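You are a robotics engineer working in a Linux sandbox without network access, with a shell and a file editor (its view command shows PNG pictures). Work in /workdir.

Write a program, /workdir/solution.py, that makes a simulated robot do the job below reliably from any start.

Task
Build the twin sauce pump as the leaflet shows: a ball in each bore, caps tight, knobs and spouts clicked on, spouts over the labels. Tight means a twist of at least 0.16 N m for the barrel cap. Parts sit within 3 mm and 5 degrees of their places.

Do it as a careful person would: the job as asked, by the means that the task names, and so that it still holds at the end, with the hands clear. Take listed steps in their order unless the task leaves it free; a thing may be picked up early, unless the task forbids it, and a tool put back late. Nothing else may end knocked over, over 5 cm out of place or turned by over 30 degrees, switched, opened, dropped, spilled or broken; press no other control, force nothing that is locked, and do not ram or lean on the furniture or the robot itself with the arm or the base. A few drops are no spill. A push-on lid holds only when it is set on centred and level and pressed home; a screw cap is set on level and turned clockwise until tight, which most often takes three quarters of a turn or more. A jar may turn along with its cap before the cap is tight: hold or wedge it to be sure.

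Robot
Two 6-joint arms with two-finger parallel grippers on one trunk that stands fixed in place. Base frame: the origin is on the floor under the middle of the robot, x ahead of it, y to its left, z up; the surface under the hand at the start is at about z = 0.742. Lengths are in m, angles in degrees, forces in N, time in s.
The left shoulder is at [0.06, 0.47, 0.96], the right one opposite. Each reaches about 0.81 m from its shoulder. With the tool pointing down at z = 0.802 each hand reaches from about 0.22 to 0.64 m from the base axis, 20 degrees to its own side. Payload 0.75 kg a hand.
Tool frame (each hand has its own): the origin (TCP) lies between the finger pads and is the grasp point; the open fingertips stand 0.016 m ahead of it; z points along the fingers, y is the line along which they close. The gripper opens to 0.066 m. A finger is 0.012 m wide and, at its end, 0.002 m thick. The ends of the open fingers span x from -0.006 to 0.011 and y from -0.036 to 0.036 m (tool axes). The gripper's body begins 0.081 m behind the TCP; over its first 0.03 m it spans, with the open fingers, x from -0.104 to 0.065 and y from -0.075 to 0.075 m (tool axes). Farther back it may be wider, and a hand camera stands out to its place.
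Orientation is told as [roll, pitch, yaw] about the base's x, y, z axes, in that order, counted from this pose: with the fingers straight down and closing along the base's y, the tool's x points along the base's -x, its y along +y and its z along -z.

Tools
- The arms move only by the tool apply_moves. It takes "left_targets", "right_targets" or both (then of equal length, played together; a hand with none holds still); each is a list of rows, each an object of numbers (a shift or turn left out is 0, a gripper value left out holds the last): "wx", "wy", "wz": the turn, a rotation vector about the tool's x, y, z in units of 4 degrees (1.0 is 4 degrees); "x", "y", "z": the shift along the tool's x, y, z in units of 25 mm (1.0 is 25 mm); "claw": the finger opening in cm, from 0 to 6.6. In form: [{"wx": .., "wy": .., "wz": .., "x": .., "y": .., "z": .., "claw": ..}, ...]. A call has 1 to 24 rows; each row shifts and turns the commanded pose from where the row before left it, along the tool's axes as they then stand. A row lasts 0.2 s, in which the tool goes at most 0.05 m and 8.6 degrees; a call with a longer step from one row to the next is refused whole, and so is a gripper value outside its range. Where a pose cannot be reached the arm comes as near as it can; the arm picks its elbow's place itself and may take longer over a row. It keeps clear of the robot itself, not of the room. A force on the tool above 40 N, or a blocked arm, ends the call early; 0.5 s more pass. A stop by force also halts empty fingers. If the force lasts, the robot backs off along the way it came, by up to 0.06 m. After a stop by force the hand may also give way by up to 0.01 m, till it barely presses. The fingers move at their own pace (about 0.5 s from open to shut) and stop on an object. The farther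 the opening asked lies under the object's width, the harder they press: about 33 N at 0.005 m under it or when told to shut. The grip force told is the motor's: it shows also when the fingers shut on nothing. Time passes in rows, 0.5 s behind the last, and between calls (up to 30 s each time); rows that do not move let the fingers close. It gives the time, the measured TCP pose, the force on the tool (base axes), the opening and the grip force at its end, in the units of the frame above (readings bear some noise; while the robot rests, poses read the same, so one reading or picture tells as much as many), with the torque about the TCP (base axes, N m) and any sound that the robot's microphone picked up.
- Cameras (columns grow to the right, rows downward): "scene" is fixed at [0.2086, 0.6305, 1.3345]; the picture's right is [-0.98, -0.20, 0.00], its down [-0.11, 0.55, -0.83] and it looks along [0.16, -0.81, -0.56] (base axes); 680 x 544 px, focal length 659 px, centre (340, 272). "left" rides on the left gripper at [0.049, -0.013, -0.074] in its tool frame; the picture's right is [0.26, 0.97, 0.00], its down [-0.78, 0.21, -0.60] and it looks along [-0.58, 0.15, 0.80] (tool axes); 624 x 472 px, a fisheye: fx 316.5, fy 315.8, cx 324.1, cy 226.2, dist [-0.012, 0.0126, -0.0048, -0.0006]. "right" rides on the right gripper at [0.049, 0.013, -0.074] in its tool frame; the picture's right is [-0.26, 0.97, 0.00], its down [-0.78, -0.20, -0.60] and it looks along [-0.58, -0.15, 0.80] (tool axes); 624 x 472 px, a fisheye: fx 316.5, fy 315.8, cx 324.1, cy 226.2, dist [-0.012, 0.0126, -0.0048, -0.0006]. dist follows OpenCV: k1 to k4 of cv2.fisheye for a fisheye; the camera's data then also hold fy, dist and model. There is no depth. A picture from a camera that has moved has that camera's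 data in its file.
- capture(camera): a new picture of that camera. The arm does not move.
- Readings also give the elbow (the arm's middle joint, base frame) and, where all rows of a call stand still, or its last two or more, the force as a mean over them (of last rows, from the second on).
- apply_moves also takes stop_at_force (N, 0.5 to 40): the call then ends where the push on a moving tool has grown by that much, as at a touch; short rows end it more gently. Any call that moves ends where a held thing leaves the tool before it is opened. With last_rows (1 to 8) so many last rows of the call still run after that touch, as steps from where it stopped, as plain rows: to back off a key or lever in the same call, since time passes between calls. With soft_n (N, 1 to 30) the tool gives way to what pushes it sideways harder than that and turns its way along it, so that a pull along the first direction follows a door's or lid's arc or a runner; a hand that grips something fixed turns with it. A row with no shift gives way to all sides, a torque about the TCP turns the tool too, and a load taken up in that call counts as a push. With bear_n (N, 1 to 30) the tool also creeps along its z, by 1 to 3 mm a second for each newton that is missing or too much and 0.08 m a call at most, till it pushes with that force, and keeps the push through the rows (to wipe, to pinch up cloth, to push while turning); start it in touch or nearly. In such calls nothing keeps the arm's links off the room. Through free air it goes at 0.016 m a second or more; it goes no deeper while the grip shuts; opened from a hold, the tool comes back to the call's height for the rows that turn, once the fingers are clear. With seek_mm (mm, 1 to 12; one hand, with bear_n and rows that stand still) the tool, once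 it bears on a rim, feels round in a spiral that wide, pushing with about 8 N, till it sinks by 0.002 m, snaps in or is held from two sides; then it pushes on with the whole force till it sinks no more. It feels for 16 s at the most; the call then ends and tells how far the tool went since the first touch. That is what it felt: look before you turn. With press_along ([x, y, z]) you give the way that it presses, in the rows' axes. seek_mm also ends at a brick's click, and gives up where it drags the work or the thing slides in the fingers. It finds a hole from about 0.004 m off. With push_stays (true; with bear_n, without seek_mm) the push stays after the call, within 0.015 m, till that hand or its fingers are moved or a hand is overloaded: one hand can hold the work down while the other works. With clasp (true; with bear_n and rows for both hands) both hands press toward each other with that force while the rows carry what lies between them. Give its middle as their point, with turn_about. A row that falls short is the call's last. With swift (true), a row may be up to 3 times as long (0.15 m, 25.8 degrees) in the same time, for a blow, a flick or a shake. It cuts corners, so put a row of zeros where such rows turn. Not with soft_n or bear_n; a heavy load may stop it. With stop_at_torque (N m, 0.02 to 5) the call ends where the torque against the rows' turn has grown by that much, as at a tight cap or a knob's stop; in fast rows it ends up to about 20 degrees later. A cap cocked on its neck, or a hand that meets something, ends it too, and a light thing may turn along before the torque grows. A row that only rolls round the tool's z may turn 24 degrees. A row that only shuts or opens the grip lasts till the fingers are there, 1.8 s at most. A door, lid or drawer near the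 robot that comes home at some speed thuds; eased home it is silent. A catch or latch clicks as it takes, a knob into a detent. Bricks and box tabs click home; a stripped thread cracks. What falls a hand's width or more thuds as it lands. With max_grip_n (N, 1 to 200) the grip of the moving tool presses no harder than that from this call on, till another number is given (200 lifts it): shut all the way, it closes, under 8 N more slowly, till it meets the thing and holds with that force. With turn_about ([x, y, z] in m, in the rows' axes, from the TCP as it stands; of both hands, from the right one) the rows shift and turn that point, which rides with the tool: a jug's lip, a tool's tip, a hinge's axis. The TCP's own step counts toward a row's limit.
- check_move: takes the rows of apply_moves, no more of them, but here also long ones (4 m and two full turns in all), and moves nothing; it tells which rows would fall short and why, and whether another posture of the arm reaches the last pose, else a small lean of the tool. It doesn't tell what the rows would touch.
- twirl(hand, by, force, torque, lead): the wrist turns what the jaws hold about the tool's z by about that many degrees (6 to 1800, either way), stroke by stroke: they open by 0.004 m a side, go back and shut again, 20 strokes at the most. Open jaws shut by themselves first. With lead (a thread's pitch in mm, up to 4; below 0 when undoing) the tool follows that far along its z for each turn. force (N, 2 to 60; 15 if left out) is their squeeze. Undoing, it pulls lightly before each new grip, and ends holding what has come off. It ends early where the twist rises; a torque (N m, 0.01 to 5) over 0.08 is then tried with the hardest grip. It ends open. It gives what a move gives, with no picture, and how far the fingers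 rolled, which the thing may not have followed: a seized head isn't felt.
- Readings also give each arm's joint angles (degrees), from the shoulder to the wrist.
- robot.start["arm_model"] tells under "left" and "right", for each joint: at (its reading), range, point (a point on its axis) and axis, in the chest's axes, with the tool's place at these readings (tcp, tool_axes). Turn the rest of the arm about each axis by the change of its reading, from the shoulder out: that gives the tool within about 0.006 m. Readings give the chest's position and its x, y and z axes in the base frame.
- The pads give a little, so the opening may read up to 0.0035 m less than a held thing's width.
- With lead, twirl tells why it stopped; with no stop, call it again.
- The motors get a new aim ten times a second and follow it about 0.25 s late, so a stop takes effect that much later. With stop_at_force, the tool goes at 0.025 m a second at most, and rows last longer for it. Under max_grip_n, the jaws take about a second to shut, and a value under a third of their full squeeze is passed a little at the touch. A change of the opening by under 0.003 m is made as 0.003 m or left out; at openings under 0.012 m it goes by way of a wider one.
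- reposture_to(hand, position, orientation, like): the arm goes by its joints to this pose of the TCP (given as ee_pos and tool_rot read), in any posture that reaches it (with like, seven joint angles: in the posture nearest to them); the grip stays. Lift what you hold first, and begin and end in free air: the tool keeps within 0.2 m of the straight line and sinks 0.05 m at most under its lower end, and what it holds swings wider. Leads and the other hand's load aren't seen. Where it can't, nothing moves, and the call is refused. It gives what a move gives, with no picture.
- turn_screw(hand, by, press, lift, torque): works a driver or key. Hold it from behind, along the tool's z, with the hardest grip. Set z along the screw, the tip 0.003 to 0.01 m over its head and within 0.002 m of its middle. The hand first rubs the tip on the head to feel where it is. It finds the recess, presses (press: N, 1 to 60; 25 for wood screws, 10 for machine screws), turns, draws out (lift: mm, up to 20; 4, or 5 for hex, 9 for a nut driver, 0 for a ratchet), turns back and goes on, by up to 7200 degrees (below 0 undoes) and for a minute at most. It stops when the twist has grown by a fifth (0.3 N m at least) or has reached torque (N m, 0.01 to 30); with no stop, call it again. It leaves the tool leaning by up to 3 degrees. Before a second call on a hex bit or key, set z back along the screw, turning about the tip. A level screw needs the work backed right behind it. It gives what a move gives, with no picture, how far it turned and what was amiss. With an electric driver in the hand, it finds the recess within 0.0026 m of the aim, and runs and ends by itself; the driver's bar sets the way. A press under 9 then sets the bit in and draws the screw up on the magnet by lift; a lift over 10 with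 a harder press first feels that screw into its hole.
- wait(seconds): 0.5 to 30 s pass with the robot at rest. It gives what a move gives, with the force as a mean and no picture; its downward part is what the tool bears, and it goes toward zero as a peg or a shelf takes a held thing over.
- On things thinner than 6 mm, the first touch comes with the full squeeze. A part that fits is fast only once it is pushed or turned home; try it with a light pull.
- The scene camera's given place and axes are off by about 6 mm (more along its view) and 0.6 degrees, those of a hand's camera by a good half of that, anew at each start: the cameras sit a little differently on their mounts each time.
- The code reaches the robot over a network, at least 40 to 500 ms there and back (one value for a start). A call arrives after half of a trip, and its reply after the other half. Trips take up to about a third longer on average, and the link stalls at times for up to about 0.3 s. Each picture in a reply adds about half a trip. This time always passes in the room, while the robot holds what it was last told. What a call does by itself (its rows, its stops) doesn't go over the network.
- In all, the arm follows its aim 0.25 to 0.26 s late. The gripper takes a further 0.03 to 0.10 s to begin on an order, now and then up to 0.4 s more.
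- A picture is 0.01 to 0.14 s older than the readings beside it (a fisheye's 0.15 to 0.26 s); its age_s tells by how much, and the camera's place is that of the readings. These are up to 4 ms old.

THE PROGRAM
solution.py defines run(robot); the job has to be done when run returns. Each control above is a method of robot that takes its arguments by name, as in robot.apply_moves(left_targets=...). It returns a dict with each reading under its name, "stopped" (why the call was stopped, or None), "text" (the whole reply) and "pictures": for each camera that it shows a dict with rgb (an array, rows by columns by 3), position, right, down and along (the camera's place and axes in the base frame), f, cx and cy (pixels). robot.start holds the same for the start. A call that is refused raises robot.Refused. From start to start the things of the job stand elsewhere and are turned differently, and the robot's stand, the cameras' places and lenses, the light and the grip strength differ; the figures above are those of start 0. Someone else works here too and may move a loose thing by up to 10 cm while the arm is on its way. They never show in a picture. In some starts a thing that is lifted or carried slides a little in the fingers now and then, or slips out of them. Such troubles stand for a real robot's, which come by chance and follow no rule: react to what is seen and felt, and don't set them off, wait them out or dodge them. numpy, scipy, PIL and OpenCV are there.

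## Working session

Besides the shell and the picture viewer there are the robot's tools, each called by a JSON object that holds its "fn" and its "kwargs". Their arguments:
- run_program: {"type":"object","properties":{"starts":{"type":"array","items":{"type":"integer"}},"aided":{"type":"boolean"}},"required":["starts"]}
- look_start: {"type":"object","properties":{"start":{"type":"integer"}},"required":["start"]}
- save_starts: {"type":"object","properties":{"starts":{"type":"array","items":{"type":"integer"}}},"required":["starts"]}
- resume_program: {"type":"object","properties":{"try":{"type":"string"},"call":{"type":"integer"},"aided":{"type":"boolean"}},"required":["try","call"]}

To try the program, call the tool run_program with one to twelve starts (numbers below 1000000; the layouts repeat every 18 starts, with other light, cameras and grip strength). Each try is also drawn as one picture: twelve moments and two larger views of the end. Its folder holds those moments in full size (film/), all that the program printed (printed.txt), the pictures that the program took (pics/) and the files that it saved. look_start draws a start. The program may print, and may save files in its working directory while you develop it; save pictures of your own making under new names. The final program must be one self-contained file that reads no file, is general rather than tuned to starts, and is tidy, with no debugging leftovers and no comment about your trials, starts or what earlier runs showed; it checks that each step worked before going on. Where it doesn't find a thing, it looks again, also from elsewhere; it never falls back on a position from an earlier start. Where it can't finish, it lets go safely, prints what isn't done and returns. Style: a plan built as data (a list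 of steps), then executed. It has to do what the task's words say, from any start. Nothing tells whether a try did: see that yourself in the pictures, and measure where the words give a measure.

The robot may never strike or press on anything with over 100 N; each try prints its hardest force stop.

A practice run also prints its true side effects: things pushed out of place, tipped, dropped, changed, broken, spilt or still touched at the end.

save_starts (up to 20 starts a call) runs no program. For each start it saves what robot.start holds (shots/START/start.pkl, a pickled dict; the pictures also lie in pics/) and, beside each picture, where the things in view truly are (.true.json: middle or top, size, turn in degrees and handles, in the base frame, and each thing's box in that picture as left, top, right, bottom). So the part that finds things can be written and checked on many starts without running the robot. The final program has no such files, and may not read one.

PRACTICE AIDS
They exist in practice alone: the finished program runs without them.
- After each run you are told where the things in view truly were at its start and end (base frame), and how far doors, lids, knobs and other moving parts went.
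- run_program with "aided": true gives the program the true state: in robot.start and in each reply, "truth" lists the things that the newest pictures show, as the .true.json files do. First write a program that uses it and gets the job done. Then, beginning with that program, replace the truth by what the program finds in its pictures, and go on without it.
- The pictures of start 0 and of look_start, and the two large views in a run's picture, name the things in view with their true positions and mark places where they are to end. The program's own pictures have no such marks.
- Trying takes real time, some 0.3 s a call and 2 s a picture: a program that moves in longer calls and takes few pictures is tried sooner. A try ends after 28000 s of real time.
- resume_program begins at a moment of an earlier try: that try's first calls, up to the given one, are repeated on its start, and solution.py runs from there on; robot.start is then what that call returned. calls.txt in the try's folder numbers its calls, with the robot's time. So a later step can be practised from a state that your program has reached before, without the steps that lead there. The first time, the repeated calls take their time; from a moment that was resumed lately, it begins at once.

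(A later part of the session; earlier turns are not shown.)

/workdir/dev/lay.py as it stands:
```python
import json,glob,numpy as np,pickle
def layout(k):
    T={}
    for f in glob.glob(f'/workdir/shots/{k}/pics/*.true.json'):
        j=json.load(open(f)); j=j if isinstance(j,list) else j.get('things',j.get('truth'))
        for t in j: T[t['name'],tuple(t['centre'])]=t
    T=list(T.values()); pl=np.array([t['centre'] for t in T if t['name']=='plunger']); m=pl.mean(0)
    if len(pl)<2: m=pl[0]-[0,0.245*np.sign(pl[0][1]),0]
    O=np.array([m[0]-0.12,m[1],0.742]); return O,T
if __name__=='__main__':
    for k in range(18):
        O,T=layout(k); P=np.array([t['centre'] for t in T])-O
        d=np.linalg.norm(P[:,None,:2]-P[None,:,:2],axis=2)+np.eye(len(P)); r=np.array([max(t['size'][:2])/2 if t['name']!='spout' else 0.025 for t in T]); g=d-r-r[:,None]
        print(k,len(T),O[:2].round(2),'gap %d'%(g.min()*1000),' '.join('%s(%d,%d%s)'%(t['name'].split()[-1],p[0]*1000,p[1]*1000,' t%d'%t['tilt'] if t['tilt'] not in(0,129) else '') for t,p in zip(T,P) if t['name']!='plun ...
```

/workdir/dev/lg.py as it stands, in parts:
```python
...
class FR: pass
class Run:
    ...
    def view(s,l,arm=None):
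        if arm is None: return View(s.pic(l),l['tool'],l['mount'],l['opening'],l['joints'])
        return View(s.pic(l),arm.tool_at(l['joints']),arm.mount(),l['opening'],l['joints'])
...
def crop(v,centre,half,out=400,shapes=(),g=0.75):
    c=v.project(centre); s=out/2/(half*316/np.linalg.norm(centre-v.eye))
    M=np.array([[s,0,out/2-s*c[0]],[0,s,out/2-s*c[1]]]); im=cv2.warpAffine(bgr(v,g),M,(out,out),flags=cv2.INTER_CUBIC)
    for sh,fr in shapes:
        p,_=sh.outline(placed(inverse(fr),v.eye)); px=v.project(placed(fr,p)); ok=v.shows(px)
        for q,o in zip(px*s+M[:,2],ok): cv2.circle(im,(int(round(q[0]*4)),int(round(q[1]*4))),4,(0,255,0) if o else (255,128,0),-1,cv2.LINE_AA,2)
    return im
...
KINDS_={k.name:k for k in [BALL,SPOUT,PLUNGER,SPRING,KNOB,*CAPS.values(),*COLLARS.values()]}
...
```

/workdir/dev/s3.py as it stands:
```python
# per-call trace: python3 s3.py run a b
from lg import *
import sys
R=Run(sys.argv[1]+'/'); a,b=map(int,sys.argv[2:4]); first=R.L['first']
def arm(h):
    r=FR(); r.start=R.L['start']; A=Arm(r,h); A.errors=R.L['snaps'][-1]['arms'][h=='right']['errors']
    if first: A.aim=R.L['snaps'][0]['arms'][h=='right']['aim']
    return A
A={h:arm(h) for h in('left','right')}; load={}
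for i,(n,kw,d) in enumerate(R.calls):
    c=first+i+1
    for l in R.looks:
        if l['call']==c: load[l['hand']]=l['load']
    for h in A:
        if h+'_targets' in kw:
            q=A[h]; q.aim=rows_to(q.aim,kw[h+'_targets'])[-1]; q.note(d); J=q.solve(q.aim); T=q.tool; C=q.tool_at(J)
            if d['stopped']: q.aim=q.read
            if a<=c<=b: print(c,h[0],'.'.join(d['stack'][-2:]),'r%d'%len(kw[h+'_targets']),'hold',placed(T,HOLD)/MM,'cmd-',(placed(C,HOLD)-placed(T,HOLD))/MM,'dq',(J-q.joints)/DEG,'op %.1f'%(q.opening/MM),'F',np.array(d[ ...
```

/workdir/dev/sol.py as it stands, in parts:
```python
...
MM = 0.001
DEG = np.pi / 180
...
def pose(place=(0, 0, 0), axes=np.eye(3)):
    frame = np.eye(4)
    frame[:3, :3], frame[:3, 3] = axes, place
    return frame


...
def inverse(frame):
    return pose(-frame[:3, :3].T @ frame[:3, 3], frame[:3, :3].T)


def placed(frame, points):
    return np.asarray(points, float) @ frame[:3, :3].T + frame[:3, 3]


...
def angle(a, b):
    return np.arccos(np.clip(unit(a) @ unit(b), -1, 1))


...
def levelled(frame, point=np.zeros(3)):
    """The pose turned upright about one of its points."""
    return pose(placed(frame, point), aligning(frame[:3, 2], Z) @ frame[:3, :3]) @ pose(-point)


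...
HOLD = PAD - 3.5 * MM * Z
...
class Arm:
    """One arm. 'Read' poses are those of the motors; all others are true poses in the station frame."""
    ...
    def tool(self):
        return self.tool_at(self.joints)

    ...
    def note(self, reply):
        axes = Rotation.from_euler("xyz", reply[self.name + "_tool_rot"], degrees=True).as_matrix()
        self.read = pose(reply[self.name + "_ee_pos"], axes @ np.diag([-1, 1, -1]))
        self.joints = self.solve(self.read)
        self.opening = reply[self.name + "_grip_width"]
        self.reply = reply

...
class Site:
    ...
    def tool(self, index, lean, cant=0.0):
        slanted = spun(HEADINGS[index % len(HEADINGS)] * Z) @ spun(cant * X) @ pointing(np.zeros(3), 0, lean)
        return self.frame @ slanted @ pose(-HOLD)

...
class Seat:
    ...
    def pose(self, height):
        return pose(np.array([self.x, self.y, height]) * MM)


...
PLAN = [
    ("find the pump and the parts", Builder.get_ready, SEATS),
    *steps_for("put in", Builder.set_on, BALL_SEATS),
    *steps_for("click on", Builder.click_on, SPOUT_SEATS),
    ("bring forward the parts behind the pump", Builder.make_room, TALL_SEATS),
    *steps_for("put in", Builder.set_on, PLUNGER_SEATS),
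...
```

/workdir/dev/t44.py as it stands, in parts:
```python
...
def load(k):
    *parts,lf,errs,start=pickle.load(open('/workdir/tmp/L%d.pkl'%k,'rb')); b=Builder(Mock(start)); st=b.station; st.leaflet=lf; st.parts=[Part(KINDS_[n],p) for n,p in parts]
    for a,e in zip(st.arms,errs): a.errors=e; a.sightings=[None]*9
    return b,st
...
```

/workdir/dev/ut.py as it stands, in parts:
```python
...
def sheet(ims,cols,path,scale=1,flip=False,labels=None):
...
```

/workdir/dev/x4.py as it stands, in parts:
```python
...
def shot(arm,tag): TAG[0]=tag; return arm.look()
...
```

```bash
cd /workdir/dev && python3 - <<'E'
import pickle,glob,re,collections
C=collections.Counter(); ex={}
for f in sorted(glob.glob('/workdir/runs/0[0-2]*/log.pkl')):
    try: L=pickle.load(open(f,'rb'))
    except Exception as e: continue
    for c in L.get('calls',[]):
        t=c[2].get('text') or ''
        for line in t.split('\n'):
            if re.match(r'(left|right|time|chest)[_ ]',line) and ':' in line[:45]: continue
            k=re.sub(r'[-\d.]+','#',line)[:260]; C[k]+=1; ex.setdefault(k,(f.split('/')[-2],line))
for k,n in C.most_common(40): print(n,ex[k][0],ex[k][1][:600])
E
python3 s3.py 029_start9 712 726 q| cut -c1-220; python3 s3.py 029_start1 652 674 q| cut -c1-220
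```

```text
2519 007_start0 left joints allow a turn about the tool's z of: [220.0, -120.0]
2191 029_start1 
1598 007_start0 right joints allow a turn about the tool's z of: [160.0, -180.0]
798 007_start0 taken
61 013_start0 every row is in reach
8 020_start0 heard: snap
2 029_start3 stops so far: 1, the hardest at 41 N
1 012_start0 right hand out of reach, approached as far as the arm can: row 24 (row 24: the arm would meet the robot's body; short by 0.019 m and 0.0 degrees)
1 019_start0 stopped in row 5 (right hand): the held thing left the tool; the commanded pose is now the measured one
1 029_start3 stopped in row 5 (left hand): the force on the tool passed its limit at 41 N (the readings are from after the stop); the commanded pose is now the measured one
1 029_start3 stopped in row 4 (left hand): the held thing left the tool; the commanded pose is now the measured one
712 l approach.trim r4 hold [28.1 47.4 99.1] cmd- [-3.5 -1.5 -1. ] dq [-0.3 -0.9  1.9 -0.2 -2.1  3.1] op 57.6 F [0 0 0]   ('q', array([ -39.7,   43.7,   71.5,   -0.5,   66.1, -147.4]))
713 l approach.trim r4 hold [25.8 47.1 99. ] cmd- [-2.1 -1.9  1. ] dq [-0.4 -1.1  1.8  0.1 -2.2  3. ] op 57.6 F [-4  3  0]   ('q', array([ -39.6,   43.6,   71.6,   -1.2,   66.4, -147.3]))
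714 l grasp.lower r3 hold [25.1 47.6 90. ] cmd- [-3.  -0.8 -4.6] dq [-0.3 -0.4  1.7  0.1 -2.2  3.3] op 57.6 F [ 2 -1  4]   ('q', array([ -39.6,   44.3,   72.3,   -1.2,   65.2, -147.7]))
715 l grasp.lower r2 hold [25.7 47.3 84.6] cmd- [-3.7 -0.5 -5.1] dq [-0.3 -0.5  2.   0.1 -2.3  3.3] op 57.6 F [ 2 -2  5]   ('q', array([ -39.6,   44.9,   72.3,   -1.2,   64.5, -147.6]))
716 l grasp.lower r2 hold [24.9 47.8 80.5] cmd- [-2.8 -1.  -3.9] dq [-0.3 -0.4  1.6  0.1 -2.   3.2] op 57.6 F [ 1 -2  4]   ('q', array([ -39.6,   45.1,   72.8,   -1.2,   63.8, -147.5]))
717 l grasp.trim r4 hold [25.1 48.4 80. ] cmd- [-0.7 -3.5  0.3] dq [-0.3 -0.8  1.4 -0.  -2.3  3.4] op 57.6 F [-1  2  1]   ('q', array([ -39.6,   45.2,   72.9,   -1. ,   63.7, -147.6]))
718 l grasp.trim r4 hold [26.1 47.3 80.2] cmd- [-0.1 -4.1  2.1] dq [-0.4 -1.   1.4 -0.  -2.4  3.2] op 57.6 F [-1  0  1]   ('q', array([ -39.6,   45.2,   72.8,   -1.1,   63.5, -147.1]))
719 l shut.jaws r4 hold [26.4 47.3 80.1] cmd- [-0.5 -4.1  2.2] dq [-0.4 -1.   1.3 -0.1 -2.3  3.2] op 43.5 F [-4  4  0]   ('q', array([ -39.6,   45.2,   72.9,   -1.1,   63.3, -147.1]))
720 l stroke.bear r5 hold [26.5 47.5 80.1] cmd- [ -8.3   3.1 -15.3] dq [-0.4  0.6  2.2  0.2 -1.9  3.2] op 43.5 F [-4  4 14]   ('q', array([ -39.6,   45.2,   72.8,   -0.9,   63.3, -147.1]))
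721 l tighten.stroke r5 hold [26.  46.2 78.2] cmd- [ -8.4   4.5 -13.2] dq [-0.5  0.4  2.1  0.8 -1.5  8.2] op 44.7 F [ 1 -3 12]   ('q', array([ -39.5,   45.4,   72.9,   -1.6,   62.9, -137. ]))
722 l tighten.bear r5 hold [25.8 45.8 78.2] cmd- [-0.8 -3.4  5.2] dq [-0.5 -1.4  1.4  0.5 -2.   7.4] op 44.7 F [ 0 -1 -4]   ('q', array([ -39.5,   45.4,   72.8,   -1.6,   63. , -136.2]))
723 l tighten.jaws r4 hold [26.2 45.9 78.3] cmd- [-1.1 -3.5  5.1] dq [-0.5 -1.4  1.4  0.2 -2.   7.6] op 61.5 F [-1  2 -1]   ('q', array([ -39.6,   45.4,   72.8,   -1.4,   63. , -136.4]))
724 l recover.jaws r4 hold [25.8 45.7 78.4] cmd- [-0.8 -3.4  5. ] dq [-0.5 -1.4  1.5  0.3 -2.1  7.7] op 65.7 F [-3  2 -1]   ('q', array([ -39.6,   45.4,   72.7,   -1.5,   63.1, -136.5]))
725 l recover.rise r10 hold [ 26.   45.6 147.4] cmd- [-1.3 -2.6 13.7] dq [-0.4 -2.9  2.2  0.3 -2.6  7.6] op 65.7 F [-1  0 -7]   ('q', array([ -39.5,   40.3,   67.3,   -1.5,   73.9, -136.5]))
726 l tighten.jaws r4 hold [ 26.4  45.2 148.5] cmd- [-1.7 -2.2 12.6] dq [-0.4 -2.9  2.3  0.3 -2.6  7.6] op 61.5 F [ 0  0 -6]   ('q', array([ -39.5,   40.3,   67.2,   -1.4,   73.9, -136.5]))
652 l tighten.stroke r5 hold [22.8 47.7 82.1] cmd- [ -6.3   7.1 -20.2] dq [ 0.   1.6  1.  -0.1  0.   0.1] op 44.6 F [-4  3 12]   ('q', array([ -47.5,   57.6,   49.1,   -3.3,   72.9, -105.7]))
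653 l tighten.stroke r5 hold [22.  48.2 82. ] cmd- [ -6.1   7.3 -20.5] dq [ 0.1  1.6  1.2 -0.2 -0.2  0.1] op 44.6 F [ 1 -2 13]   ('q', array([-47.5,  57.7,  48.9,  -3.2,  73.1, -90.8]))
654 l tighten.stroke r4 hold [21.3 48.9 81.8] cmd- [ -5.5   7.1 -20. ] dq [ 0.1  1.8  0.7 -0.1  0.2  0. ] op 44.6 F [ 1  0 13]   ('q', array([-47.5,  57.5,  49.3,  -3.2,  72.7, -75.7]))
655 l tighten.stroke r4 hold [21.  49.6 81.6] cmd- [ -5.3   7.1 -19.7] dq [ 0.1  1.6  0.9 -0.1 -0.1  0.2] op 44.6 F [ 0 -1 14]   ('q', array([-47.5,  57.7,  49. ,  -3.3,  72.9, -60.9]))
656 l tighten.stroke r5 hold [21.1 50.3 81.4] cmd- [ -5.2   7.  -19.4] dq [0.1 1.7 0.8 0.  0.  1.3] op 44.6 F [-3  2 14]   ('q', array([-47.4,  57.7,  49.1,  -3.4,  72.8, -46.9]))
657 l tighten.stroke r5 hold [21.1 51.2 81.2] cmd- [ -5.    6.8 -19.1] dq [ 0.1  1.6  0.9 -0.1 -0.1  2.7] op 44.6 F [-4  1 14]   ('q', array([-47.5,  57.8,  48.9,  -3.3,  73. , -33.3]))
658 l tighten.bear r5 hold [21.3 51.3 81.2] cmd- [ 0.3 -1.5  3.8] dq [-0.1 -0.3 -0.2 -0.1  0.1  1.9] op 44.6 F [ 11 -13   1]   ('q', array([-47.3,  57.7,  49.2,  -3.6,  72.7, -32.6]))
659 l tighten.jaws r4 hold [21.7 52.1 80.9] cmd- [-0.1 -2.2  4.2] dq [-0.1 -0.2 -0.4 -0.3  0.3  0. ] op 61.7 F [  9 -10  -1]   ('q', array([-47.4,  57.6,  49.4,  -3.3,  72.5, -30.7]))
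660 l screw_on.tighten r20 hold [ 25.9  48.7 101.2] cmd- [-0.9 -3.5  8.1] dq [-0.2 -1.   0.3 -0.3 -0.4 -0.6] op 61.7 F [ 0  0 -4]   ('q', array([ -47.3,   56.3,   47.8,   -3.3,   75.7, -150.3]))
662 l grasp.jaws r4 hold [ 26.   48.5 101.7] cmd- [-1.  -3.3  7.6] dq [-0.2 -0.9  0.2 -0.2 -0.3 -0.6] op 57.8 F [ 1 -1 -3]   ('q', array([ -47.3,   56.2,   47.8,   -3.4,   75.6, -150.2]))
663 l grasp.approach r2 hold [ 26.1  48.7 102. ] cmd- [-1.1 -3.5  7.3] dq [-0.2 -0.9  0.2 -0.2 -0.4 -0.6] op 57.8 F [ 1 -1 -3]   ('q', array([ -47.3,   56.2,   47.8,   -3.4,   75.7, -150.2]))
664 l approach.lower r2 hold [26.2 47.9 99.1] cmd- [-3.  -0.8 -5.4] dq [-0.2  0.3  0.6 -0.2 -0.6 -0.6] op 57.8 F [-5  6  2]   ('q', array([ -47.3,   56.5,   47.8,   -3.4,   75.4, -150.2]))
665 l grasp.lower r3 hold [27.7 46.4 92.4] cmd- [-4.9  0.9 -9.2] dq [-0.2  0.6  0.7 -0.2 -0.3 -0.5] op 57.8 F [ 2 -2  4]   ('q', array([ -47.3,   57. ,   48.3,   -3.4,   73.9, -150.3]))
666 l grasp.lower r2 hold [27.  47.  84.4] cmd- [-4.2  0.3 -8.4] dq [-0.2  0.7  0.3 -0.3 -0.1 -0.6] op 57.8 F [0 1 3]   ('q', array([ -47.4,   57.4,   49.1,   -3.4,   72.7, -150.2]))
667 l grasp.lower r2 hold [26.9 46.9 81.2] cmd- [-4.2  0.4 -7.9] dq [-0.2  0.7  0.2 -0.2  0.1 -0.6] op 57.8 F [ 2 -3  4]   ('q', array([ -47.3,   57.5,   49.4,   -3.4,   72.1, -150.2]))
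668 l shut.jaws r4 hold [26.  46.9 80.5] cmd- [-3.3  0.5 -7.3] dq [-0.1  0.6  0.2 -0.2 -0.1 -0.5] op 44.2 F [-1  3  5]   ('q', array([ -47.4,   57.6,   49.4,   -3.4,   72.3, -150.3]))
669 l stroke.bear r5 hold [26.1 46.9 80.5] cmd- [ -8.2   7.5 -20.6] dq [-0.1  1.8  0.8 -0.1  0.6 -0.4] op 44.2 F [ 12 -13  14]   ('q', array([ -47.5,   57.6,   49.4,   -3.3,   72.2, -150.3]))
670 l tighten.stroke r5 hold [25.  44.  79.4] cmd- [ -7.5  10.3 -19.6] dq [-0.   1.4  1.2  0.4  0.6  2.5] op 44.2 F [ 1 -4  9]   ('q', array([ -47.5,   57.9,   49. ,   -3.8,   72.1, -138.1]))
671 l tighten.bear r5 hold [24.3 44.4 79.6] cmd- [0.5 1.3 3.7] dq [ 0.1 -0.5  0.2  0.2  0.2  1.2] op 43.9 F [-9  8 -6]   ('q', array([ -47.5,   57.9,   49. ,   -3.8,   72.4, -136.9]))
672 l tighten.jaws r4 hold [24.6 45.5 80.4] cmd- [0.2 0.2 2.9] dq [-0.  -0.6  0.5  0.1 -0.4 -0.3] op 62.0 F [-7  7 -1]   ('q', array([ -47.4,   58. ,   48.7,   -3.8,   72.9, -135.5]))
673 l tighten.rise r13 hold [ 25.6  47.6 170.8] cmd- [ 0.5 -1.7 12.6] dq [-0.1 -1.3 -0.1 -0.  -0.1 -0.2] op 62.0 F [ 1 -1 -5]   ('q', array([ -47.2,   53.5,   39.4,   -3.5,   86.7, -135.7]))
```

```bash
cd /workdir/dev && cat > s4.py <<'E'
# foot path during insertions: python3 s4.py run steps...
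from lg import *
import sys
def paths(name,steps):
    R=Run(name+'/'); first=R.L['first']; A={}
    for h in('left','right'):
        r=FR(); r.start=R.L['start']; A[h]=Arm(r,h); A[h].errors=R.L['snaps'][-1]['arms'][h=='right']['errors']
    seats=[s for _,_,s in PLAN]
    for l in R.looks:
        if l['stack'][0] not in steps or l['stack'][-2:]!=('insert','hover'): continue
        F=[f for f in R.L['fits'] if f['shot']==l['shot']]; pf=[f for f in F if f['name']=='pump'][-1]; fs=[f for f in F if f['name']!='pump']
        f=fs[1] if fs[1]['match']>fs[0]['match']+0.12 else fs[0]; load=inverse(l['tool'])@f['pose']; seat=seats[l['stack'][0]]; P=levelled(pf['pose']); P[2,3]=0; S=P@seat.pose(0); a=A[l['hand']]; o=[]
        for n,kw,d in R.calls[l['call']-first:]:
            if n=='capture' or 'insert' not in d['stack'] or d['stack'][-1] in('rise','go'): break
            a.note(d); p=inverse(S)@a.tool@load; o.append('%s(%.1f,%.1f,%.1f)'%('t' if d['stack'][-1]=='trim' else '',*(p[:3,3]/MM)))
        print(name,l['shot'],l['hand'],f['name'],'y-axis',l['tool'][:2,1].round(1),'lean %.0f'%(angle(l['tool'][:3,2],-Z)/DEG),' '.join(o[2:]))
if __name__=='__main__':
    for n in sys.argv[1].split(','): paths(n,[int(a) for a in sys.argv[2:]])
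E
python3 s4.py 029_start1,029_start3,029_start9 5 6 8 9
```

```text
029_start1 47 left spout y-axis [0.3 1. ] lean 0 (1.8,0.2,56.9) (1.8,0.5,52.2) t(-0.6,-0.4,51.4) t(-0.9,0.4,51.4) t(0.1,-0.6,52.2) t(0.3,-0.2,52.2) (-0.6,0.1,48.6) (-0.3,-0.3,43.2) (-0.3,-0.3,39.4)
029_start1 55 right spout y-axis [0. 1.] lean 0 (-0.7,0.3,53.7) (-0.4,0.6,52.4) t(-0.3,0.2,52.2) (-0.6,-0.2,45.8) (-0.6,-0.2,44.0) (-0.4,-0.2,39.4)
029_start1 58 left plunger y-axis [0.7 0.7] lean 11 (5.9,-0.9,92.9) (5.4,-0.5,88.4) t(1.7,1.1,87.8) t(-0.5,-0.5,88.8) t(-0.0,-0.2,88.9) (0.2,-1.2,85.1) (0.0,-0.9,78.9) (-0.3,-1.0,72.8) (-0.0,-1.3,68.6) (-0.3,-1.1,63.6) (-0.1,-1.4,59.4) (-0.4,-1.2,54.3) (-0.4,-1.3,48.9) (-0.2,-1.4,43.9) (-0.5,-1.4,38.5) (0.4,-1.6,34.1) (0.3,-1.9,30.7)
029_start1 61 right plunger y-axis [-0.9  0.5] lean 9 (4.0,-1.8,93.3) (3.9,-1.8,88.7) t(3.6,-0.8,88.7) t(-0.8,-0.3,88.7) t(-1.1,1.0,88.3) t(0.2,0.8,88.8) t(0.1,1.1,88.9) (-1.1,-0.1,83.5) (-0.9,-0.2,78.3) (-0.8,-0.3,73.6) (-0.4,0.4,68.7) (-0.6,0.2,62.3) (-0.8,-0.0,57.9) (-0.6,-0.0,53.2) (-0.8,-0.0,49.2) (-0.6,-0.1,42.6) (-0.5,0.3,38.0) (-0.3,0.7,34.5) (0.7,1.8,33.0) (1.7,3.0,32.9) (2.7,4.5,32.5) (3.0,4.8,32.2) (1.2,3.1,34.4)
029_start1 62 right plunger y-axis [-0.9  0.5] lean 7 (-1.2,0.3,92.9) (-1.6,-0.0,87.9) t(-0.0,-0.5,87.8) (-0.3,-0.9,82.5) (0.5,0.0,80.3) (0.0,0.0,74.2) (0.2,-0.5,68.9) (0.1,-0.7,63.9) (0.4,-0.2,58.7) (0.2,-0.4,53.9) (0.4,-0.3,49.0) (0.5,-0.1,43.2) (0.7,0.2,38.1) (-0.0,-0.3,32.3) (0.5,0.5,32.5) (1.0,1.7,32.4) (1.3,2.1,32.4) (1.5,2.0,35.6)
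029_start1 63 right plunger y-axis [-0.9  0.5] lean 8 (0.8,0.1,95.0) (0.3,-0.8,88.1) t(1.9,0.3,88.2) (0.5,0.2,82.1) (-0.1,0.1,78.7) (0.4,0.4,75.2) (0.5,0.5,70.3) (0.7,0.6,64.9) (1.0,1.0,59.3) (1.6,1.3,54.5) (1.4,1.4,50.6) (1.4,1.4,46.0) (1.3,1.2,41.5) (1.4,1.3,36.2) (1.8,1.5,32.3) (2.3,2.8,32.3) (2.5,3.9,32.4) (2.9,4.4,31.9) (2.3,3.5,34.1)
029_start1 64 right plunger y-axis [-0.9  0.5] lean 10 (-3.1,1.6,93.4) (-3.7,0.7,87.3) t(-0.4,1.6,89.3) (-0.3,0.9,82.8) (0.5,1.4,81.0) (0.0,1.3,76.1) (-0.2,0.5,70.5) (-0.1,0.8,65.2) (0.2,0.8,61.4) (-0.0,1.5,56.9) (0.3,1.9,51.9) (-0.2,1.6,47.4) (-0.0,1.7,42.4) (0.1,1.9,37.5) (0.2,2.0,32.7) (0.5,2.1,31.9) (2.2,4.0,32.1) (2.6,4.5,32.1) (2.9,4.7,32.0) (2.5,4.3,32.4)
029_start3 48 left spout y-axis [0.3 1. ] lean 1 (1.7,-2.1,55.5) (1.5,-2.1,51.4) t(0.0,0.0,51.2) (1.5,-1.1,49.5) (2.5,-0.7,47.3) (4.0,-1.0,45.2) (4.0,-1.1,45.2) (3.8,-1.0,44.9)
029_start3 49 left spout y-axis [0.3 1. ] lean 1 (-0.7,0.6,55.7) (-0.7,0.9,50.8) t(-0.6,0.8,50.3) t(0.1,0.2,50.8) (1.0,-1.9,50.0) (1.9,-3.3,49.7) (0.6,-1.6,49.5)
029_start3 50 left spout y-axis [0.3 1. ] lean 15 (2.8,-0.6,55.1) (3.0,-0.3,53.2) (2.7,-0.1,52.0) t(2.2,-0.1,51.6) t(1.5,0.4,51.6) (2.0,-0.8,49.8) (3.4,-1.4,48.5) (5.9,-2.7,45.6) (8.9,-2.7,41.4) (8.9,-2.7,41.4) (9.0,-2.8,41.3) (9.4,-2.9,41.1) (9.5,-3.0,41.0) (9.5,-3.0,41.1) (9.4,-3.0,40.9)
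029_start9 49 left spout y-axis [0.3 1. ] lean 2 (1.6,1.1,55.9) (1.6,1.1,52.3) t(0.1,-0.6,51.4) t(-0.0,-0.6,51.3) t(0.5,0.1,51.3) (0.3,0.4,47.2) (-0.1,0.3,42.1) (0.0,0.2,40.4)
029_start9 55 left spout y-axis [0.3 1. ] lean 1 (1.7,1.4,56.5) (1.2,1.8,51.2) t(0.4,0.7,50.8) t(-0.6,-0.3,50.6) t(-0.5,-0.3,50.6) t(1.0,0.6,50.8) t(-0.1,-0.3,50.9) (0.5,-1.1,49.2) (1.7,-1.2,48.1) (3.1,-1.0,45.0) (3.4,-1.2,44.8) (3.3,-1.2,44.7)
029_start9 56 left spout y-axis [0.3 1. ] lean 1 (-2.5,-1.0,56.3) (-2.5,-0.9,51.1) t(0.1,1.3,51.5) t(0.4,-0.2,51.2) (-0.1,-0.1,48.1) (-0.3,-0.1,43.0) (0.0,-0.2,39.8)
029_start9 59 left plunger y-axis [0.7 0.7] lean 1 (2.3,2.7,92.6) (2.9,2.2,90.7) (4.2,0.9,90.6) (5.2,-0.5,90.3) (5.9,-1.7,90.3) (6.9,-2.9,89.7) (6.2,-3.6,88.6) t(-2.6,2.7,76.2) t(-2.3,2.8,76.1) t(-1.3,2.1,76.2) t(0.9,-0.6,76.0) t(1.0,-0.2,76.1) (0.7,-0.2,71.5) (0.6,-0.3,67.8) (0.5,-0.5,62.5) (0.7,-0.4,56.7) (0.7,-0.2,51.8) (0.9,-0.3,47.1) (1.0,-0.3,42.1) (1.2,-0.6,37.3) (1.5,-0.9,34.1) (2.6,-2.2,33.9) (3.6,-3.0,33.6) (2.2,-2.0,33.9)
029_start9 60 left plunger y-axis [0.7 0.7] lean 3 (1.1,-0.5,92.8) (1.1,-1.0,89.4) (0.3,-0.3,87.4) (0.6,-1.0,82.1) (1.3,-1.4,77.1) (0.7,-0.8,72.5) (1.1,-1.3,67.2) (0.9,-1.3,62.6) (1.0,-1.5,57.7) (1.1,-1.6,52.5) (0.9,-1.6,47.0) (1.2,-1.8,42.3) (1.4,-1.9,37.4) (1.8,-2.3,34.1) (3.5,-3.7,34.2) (3.7,-4.4,33.6) (2.8,-3.9,33.5)
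029_start9 61 left plunger y-axis [0.7 0.7] lean 2 (3.0,0.7,92.3) (3.9,0.1,89.4) (4.1,-0.1,89.4) (5.0,-0.9,89.2) (5.3,-1.3,89.2) (5.5,-1.4,89.2) (6.4,-2.1,89.3) (6.7,-2.3,89.2) (7.1,-2.8,89.4) (7.4,-3.1,89.3) (7.9,-3.5,89.3) (8.4,-4.0,89.1) t(4.8,-1.0,88.6) t(2.3,0.4,88.2) t(1.6,0.4,88.2) (2.5,-0.0,87.1) (2.5,-0.2,83.6) (2.5,-0.5,78.3) (2.3,-0.6,74.0) (2.7,-0.7,69.0) (2.4,-1.0,63.8) (2.7,-1.0,57.8) (2.9,-1.3,53.4) (2.7,-1.5,48.7) (3.2,-1.6,48.1) (3.7,-1.9,48.0) (3.7,-2.2,48.2)
029_start9 62 left plunger y-axis [0.7 0.7] lean 2 (-2.8,2.6,92.1) (-2.8,2.4,87.3) t(-1.3,2.0,86.7) t(-1.3,2.0,86.6) t(-0.3,1.2,86.5) (-0.9,1.6,82.9) (-0.8,1.3,78.3) (-1.1,1.6,72.9) (-0.4,0.9,68.8) (-0.9,1.2,63.3) (-0.2,1.1,58.1) (-0.6,0.9,53.3) (-0.1,0.6,48.8) (0.1,0.4,46.9) (0.9,-1.0,46.2) (-0.5,-0.5,33.4) (-0.7,-0.2,29.4)
029_start9 65 right plunger y-axis [-0.9  0.5] lean 26 (0.5,-1.7,90.3) (0.3,-1.7,88.2) t(-0.4,-1.0,88.0) t(0.8,0.1,89.3) t(0.7,0.2,89.1) t(-0.4,0.7,89.0) t(0.7,0.1,89.0) (2.9,1.9,85.8) (3.5,2.9,85.8) (4.3,3.8,85.8) (0.6,-0.9,85.1)
029_start9 66 right plunger y-axis [-0.9  0.5] lean 26 (0.3,-0.5,92.2) (0.3,-0.7,88.6) t(0.0,0.6,88.6) t(-0.7,-0.6,87.9) t(0.6,-0.4,90.8) t(-0.2,1.8,90.3) t(0.6,0.9,89.8) (-0.1,-1.1,84.0) (0.3,-0.4,79.4) (0.1,-0.5,73.6) (0.2,-0.4,69.2) (0.2,-0.4,64.1) (0.3,-0.7,57.8) (0.4,-0.3,52.8) (0.4,-0.5,48.2) (0.3,-0.7,42.6) (-0.4,-1.2,36.7) (0.5,-1.0,32.6) (0.5,-0.7,30.6)
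```

```bash
cd /workdir/dev && cat > v3.py <<'E'
# crops of looks with the best fit: python3 v3.py out-size half run:shot[:name] ...
from lg import *
import sys
ims=[];lab=[];size=int(sys.argv[1]); half=float(sys.argv[2])*MM; RR={}
for a in sys.argv[3:]:
    n,s,*o=a.split(':'); R=RR.setdefault(n,None) or Run(n+'/'); RR[n]=R; l=[l for l in R.looks if l['shot']==int(s)][0]; v=R.view(l)
    F=[f for f in R.L['fits'] if f['shot']==l['shot'] and f['name']!='pump']
    if F:
        f=max(F,key=lambda f:f['match']); sh=[q for k,q in KINDS_.items() if k.split()[-1]==f['name']][0].shape
        c=placed(f['pose'],sh.middle if len(o)<2 else float(o[1])*MM*Z); ims.append(crop(v,c,half,size,[(sh,f['pose'])] if not o or o[0]!='0' else []))
    else: ims.append(crop(v,np.array([float(x) for x in o])*MM if o else placed(l['tool'],HOLD),half,size))
    lab.append(a[4:])
ut.sheet(ims,max(1,min(len(ims),1800//size)),'/workdir/tmp/a.png',labels=lab)
E
python3 v3.py 450 62 029_start1:57:0 029_start1:58:0 029_start1:61:0 029_start9:60:0 029_start1:57 029_start1:58 029_start1:61 029_start9:60
```

```text
(no output)
```

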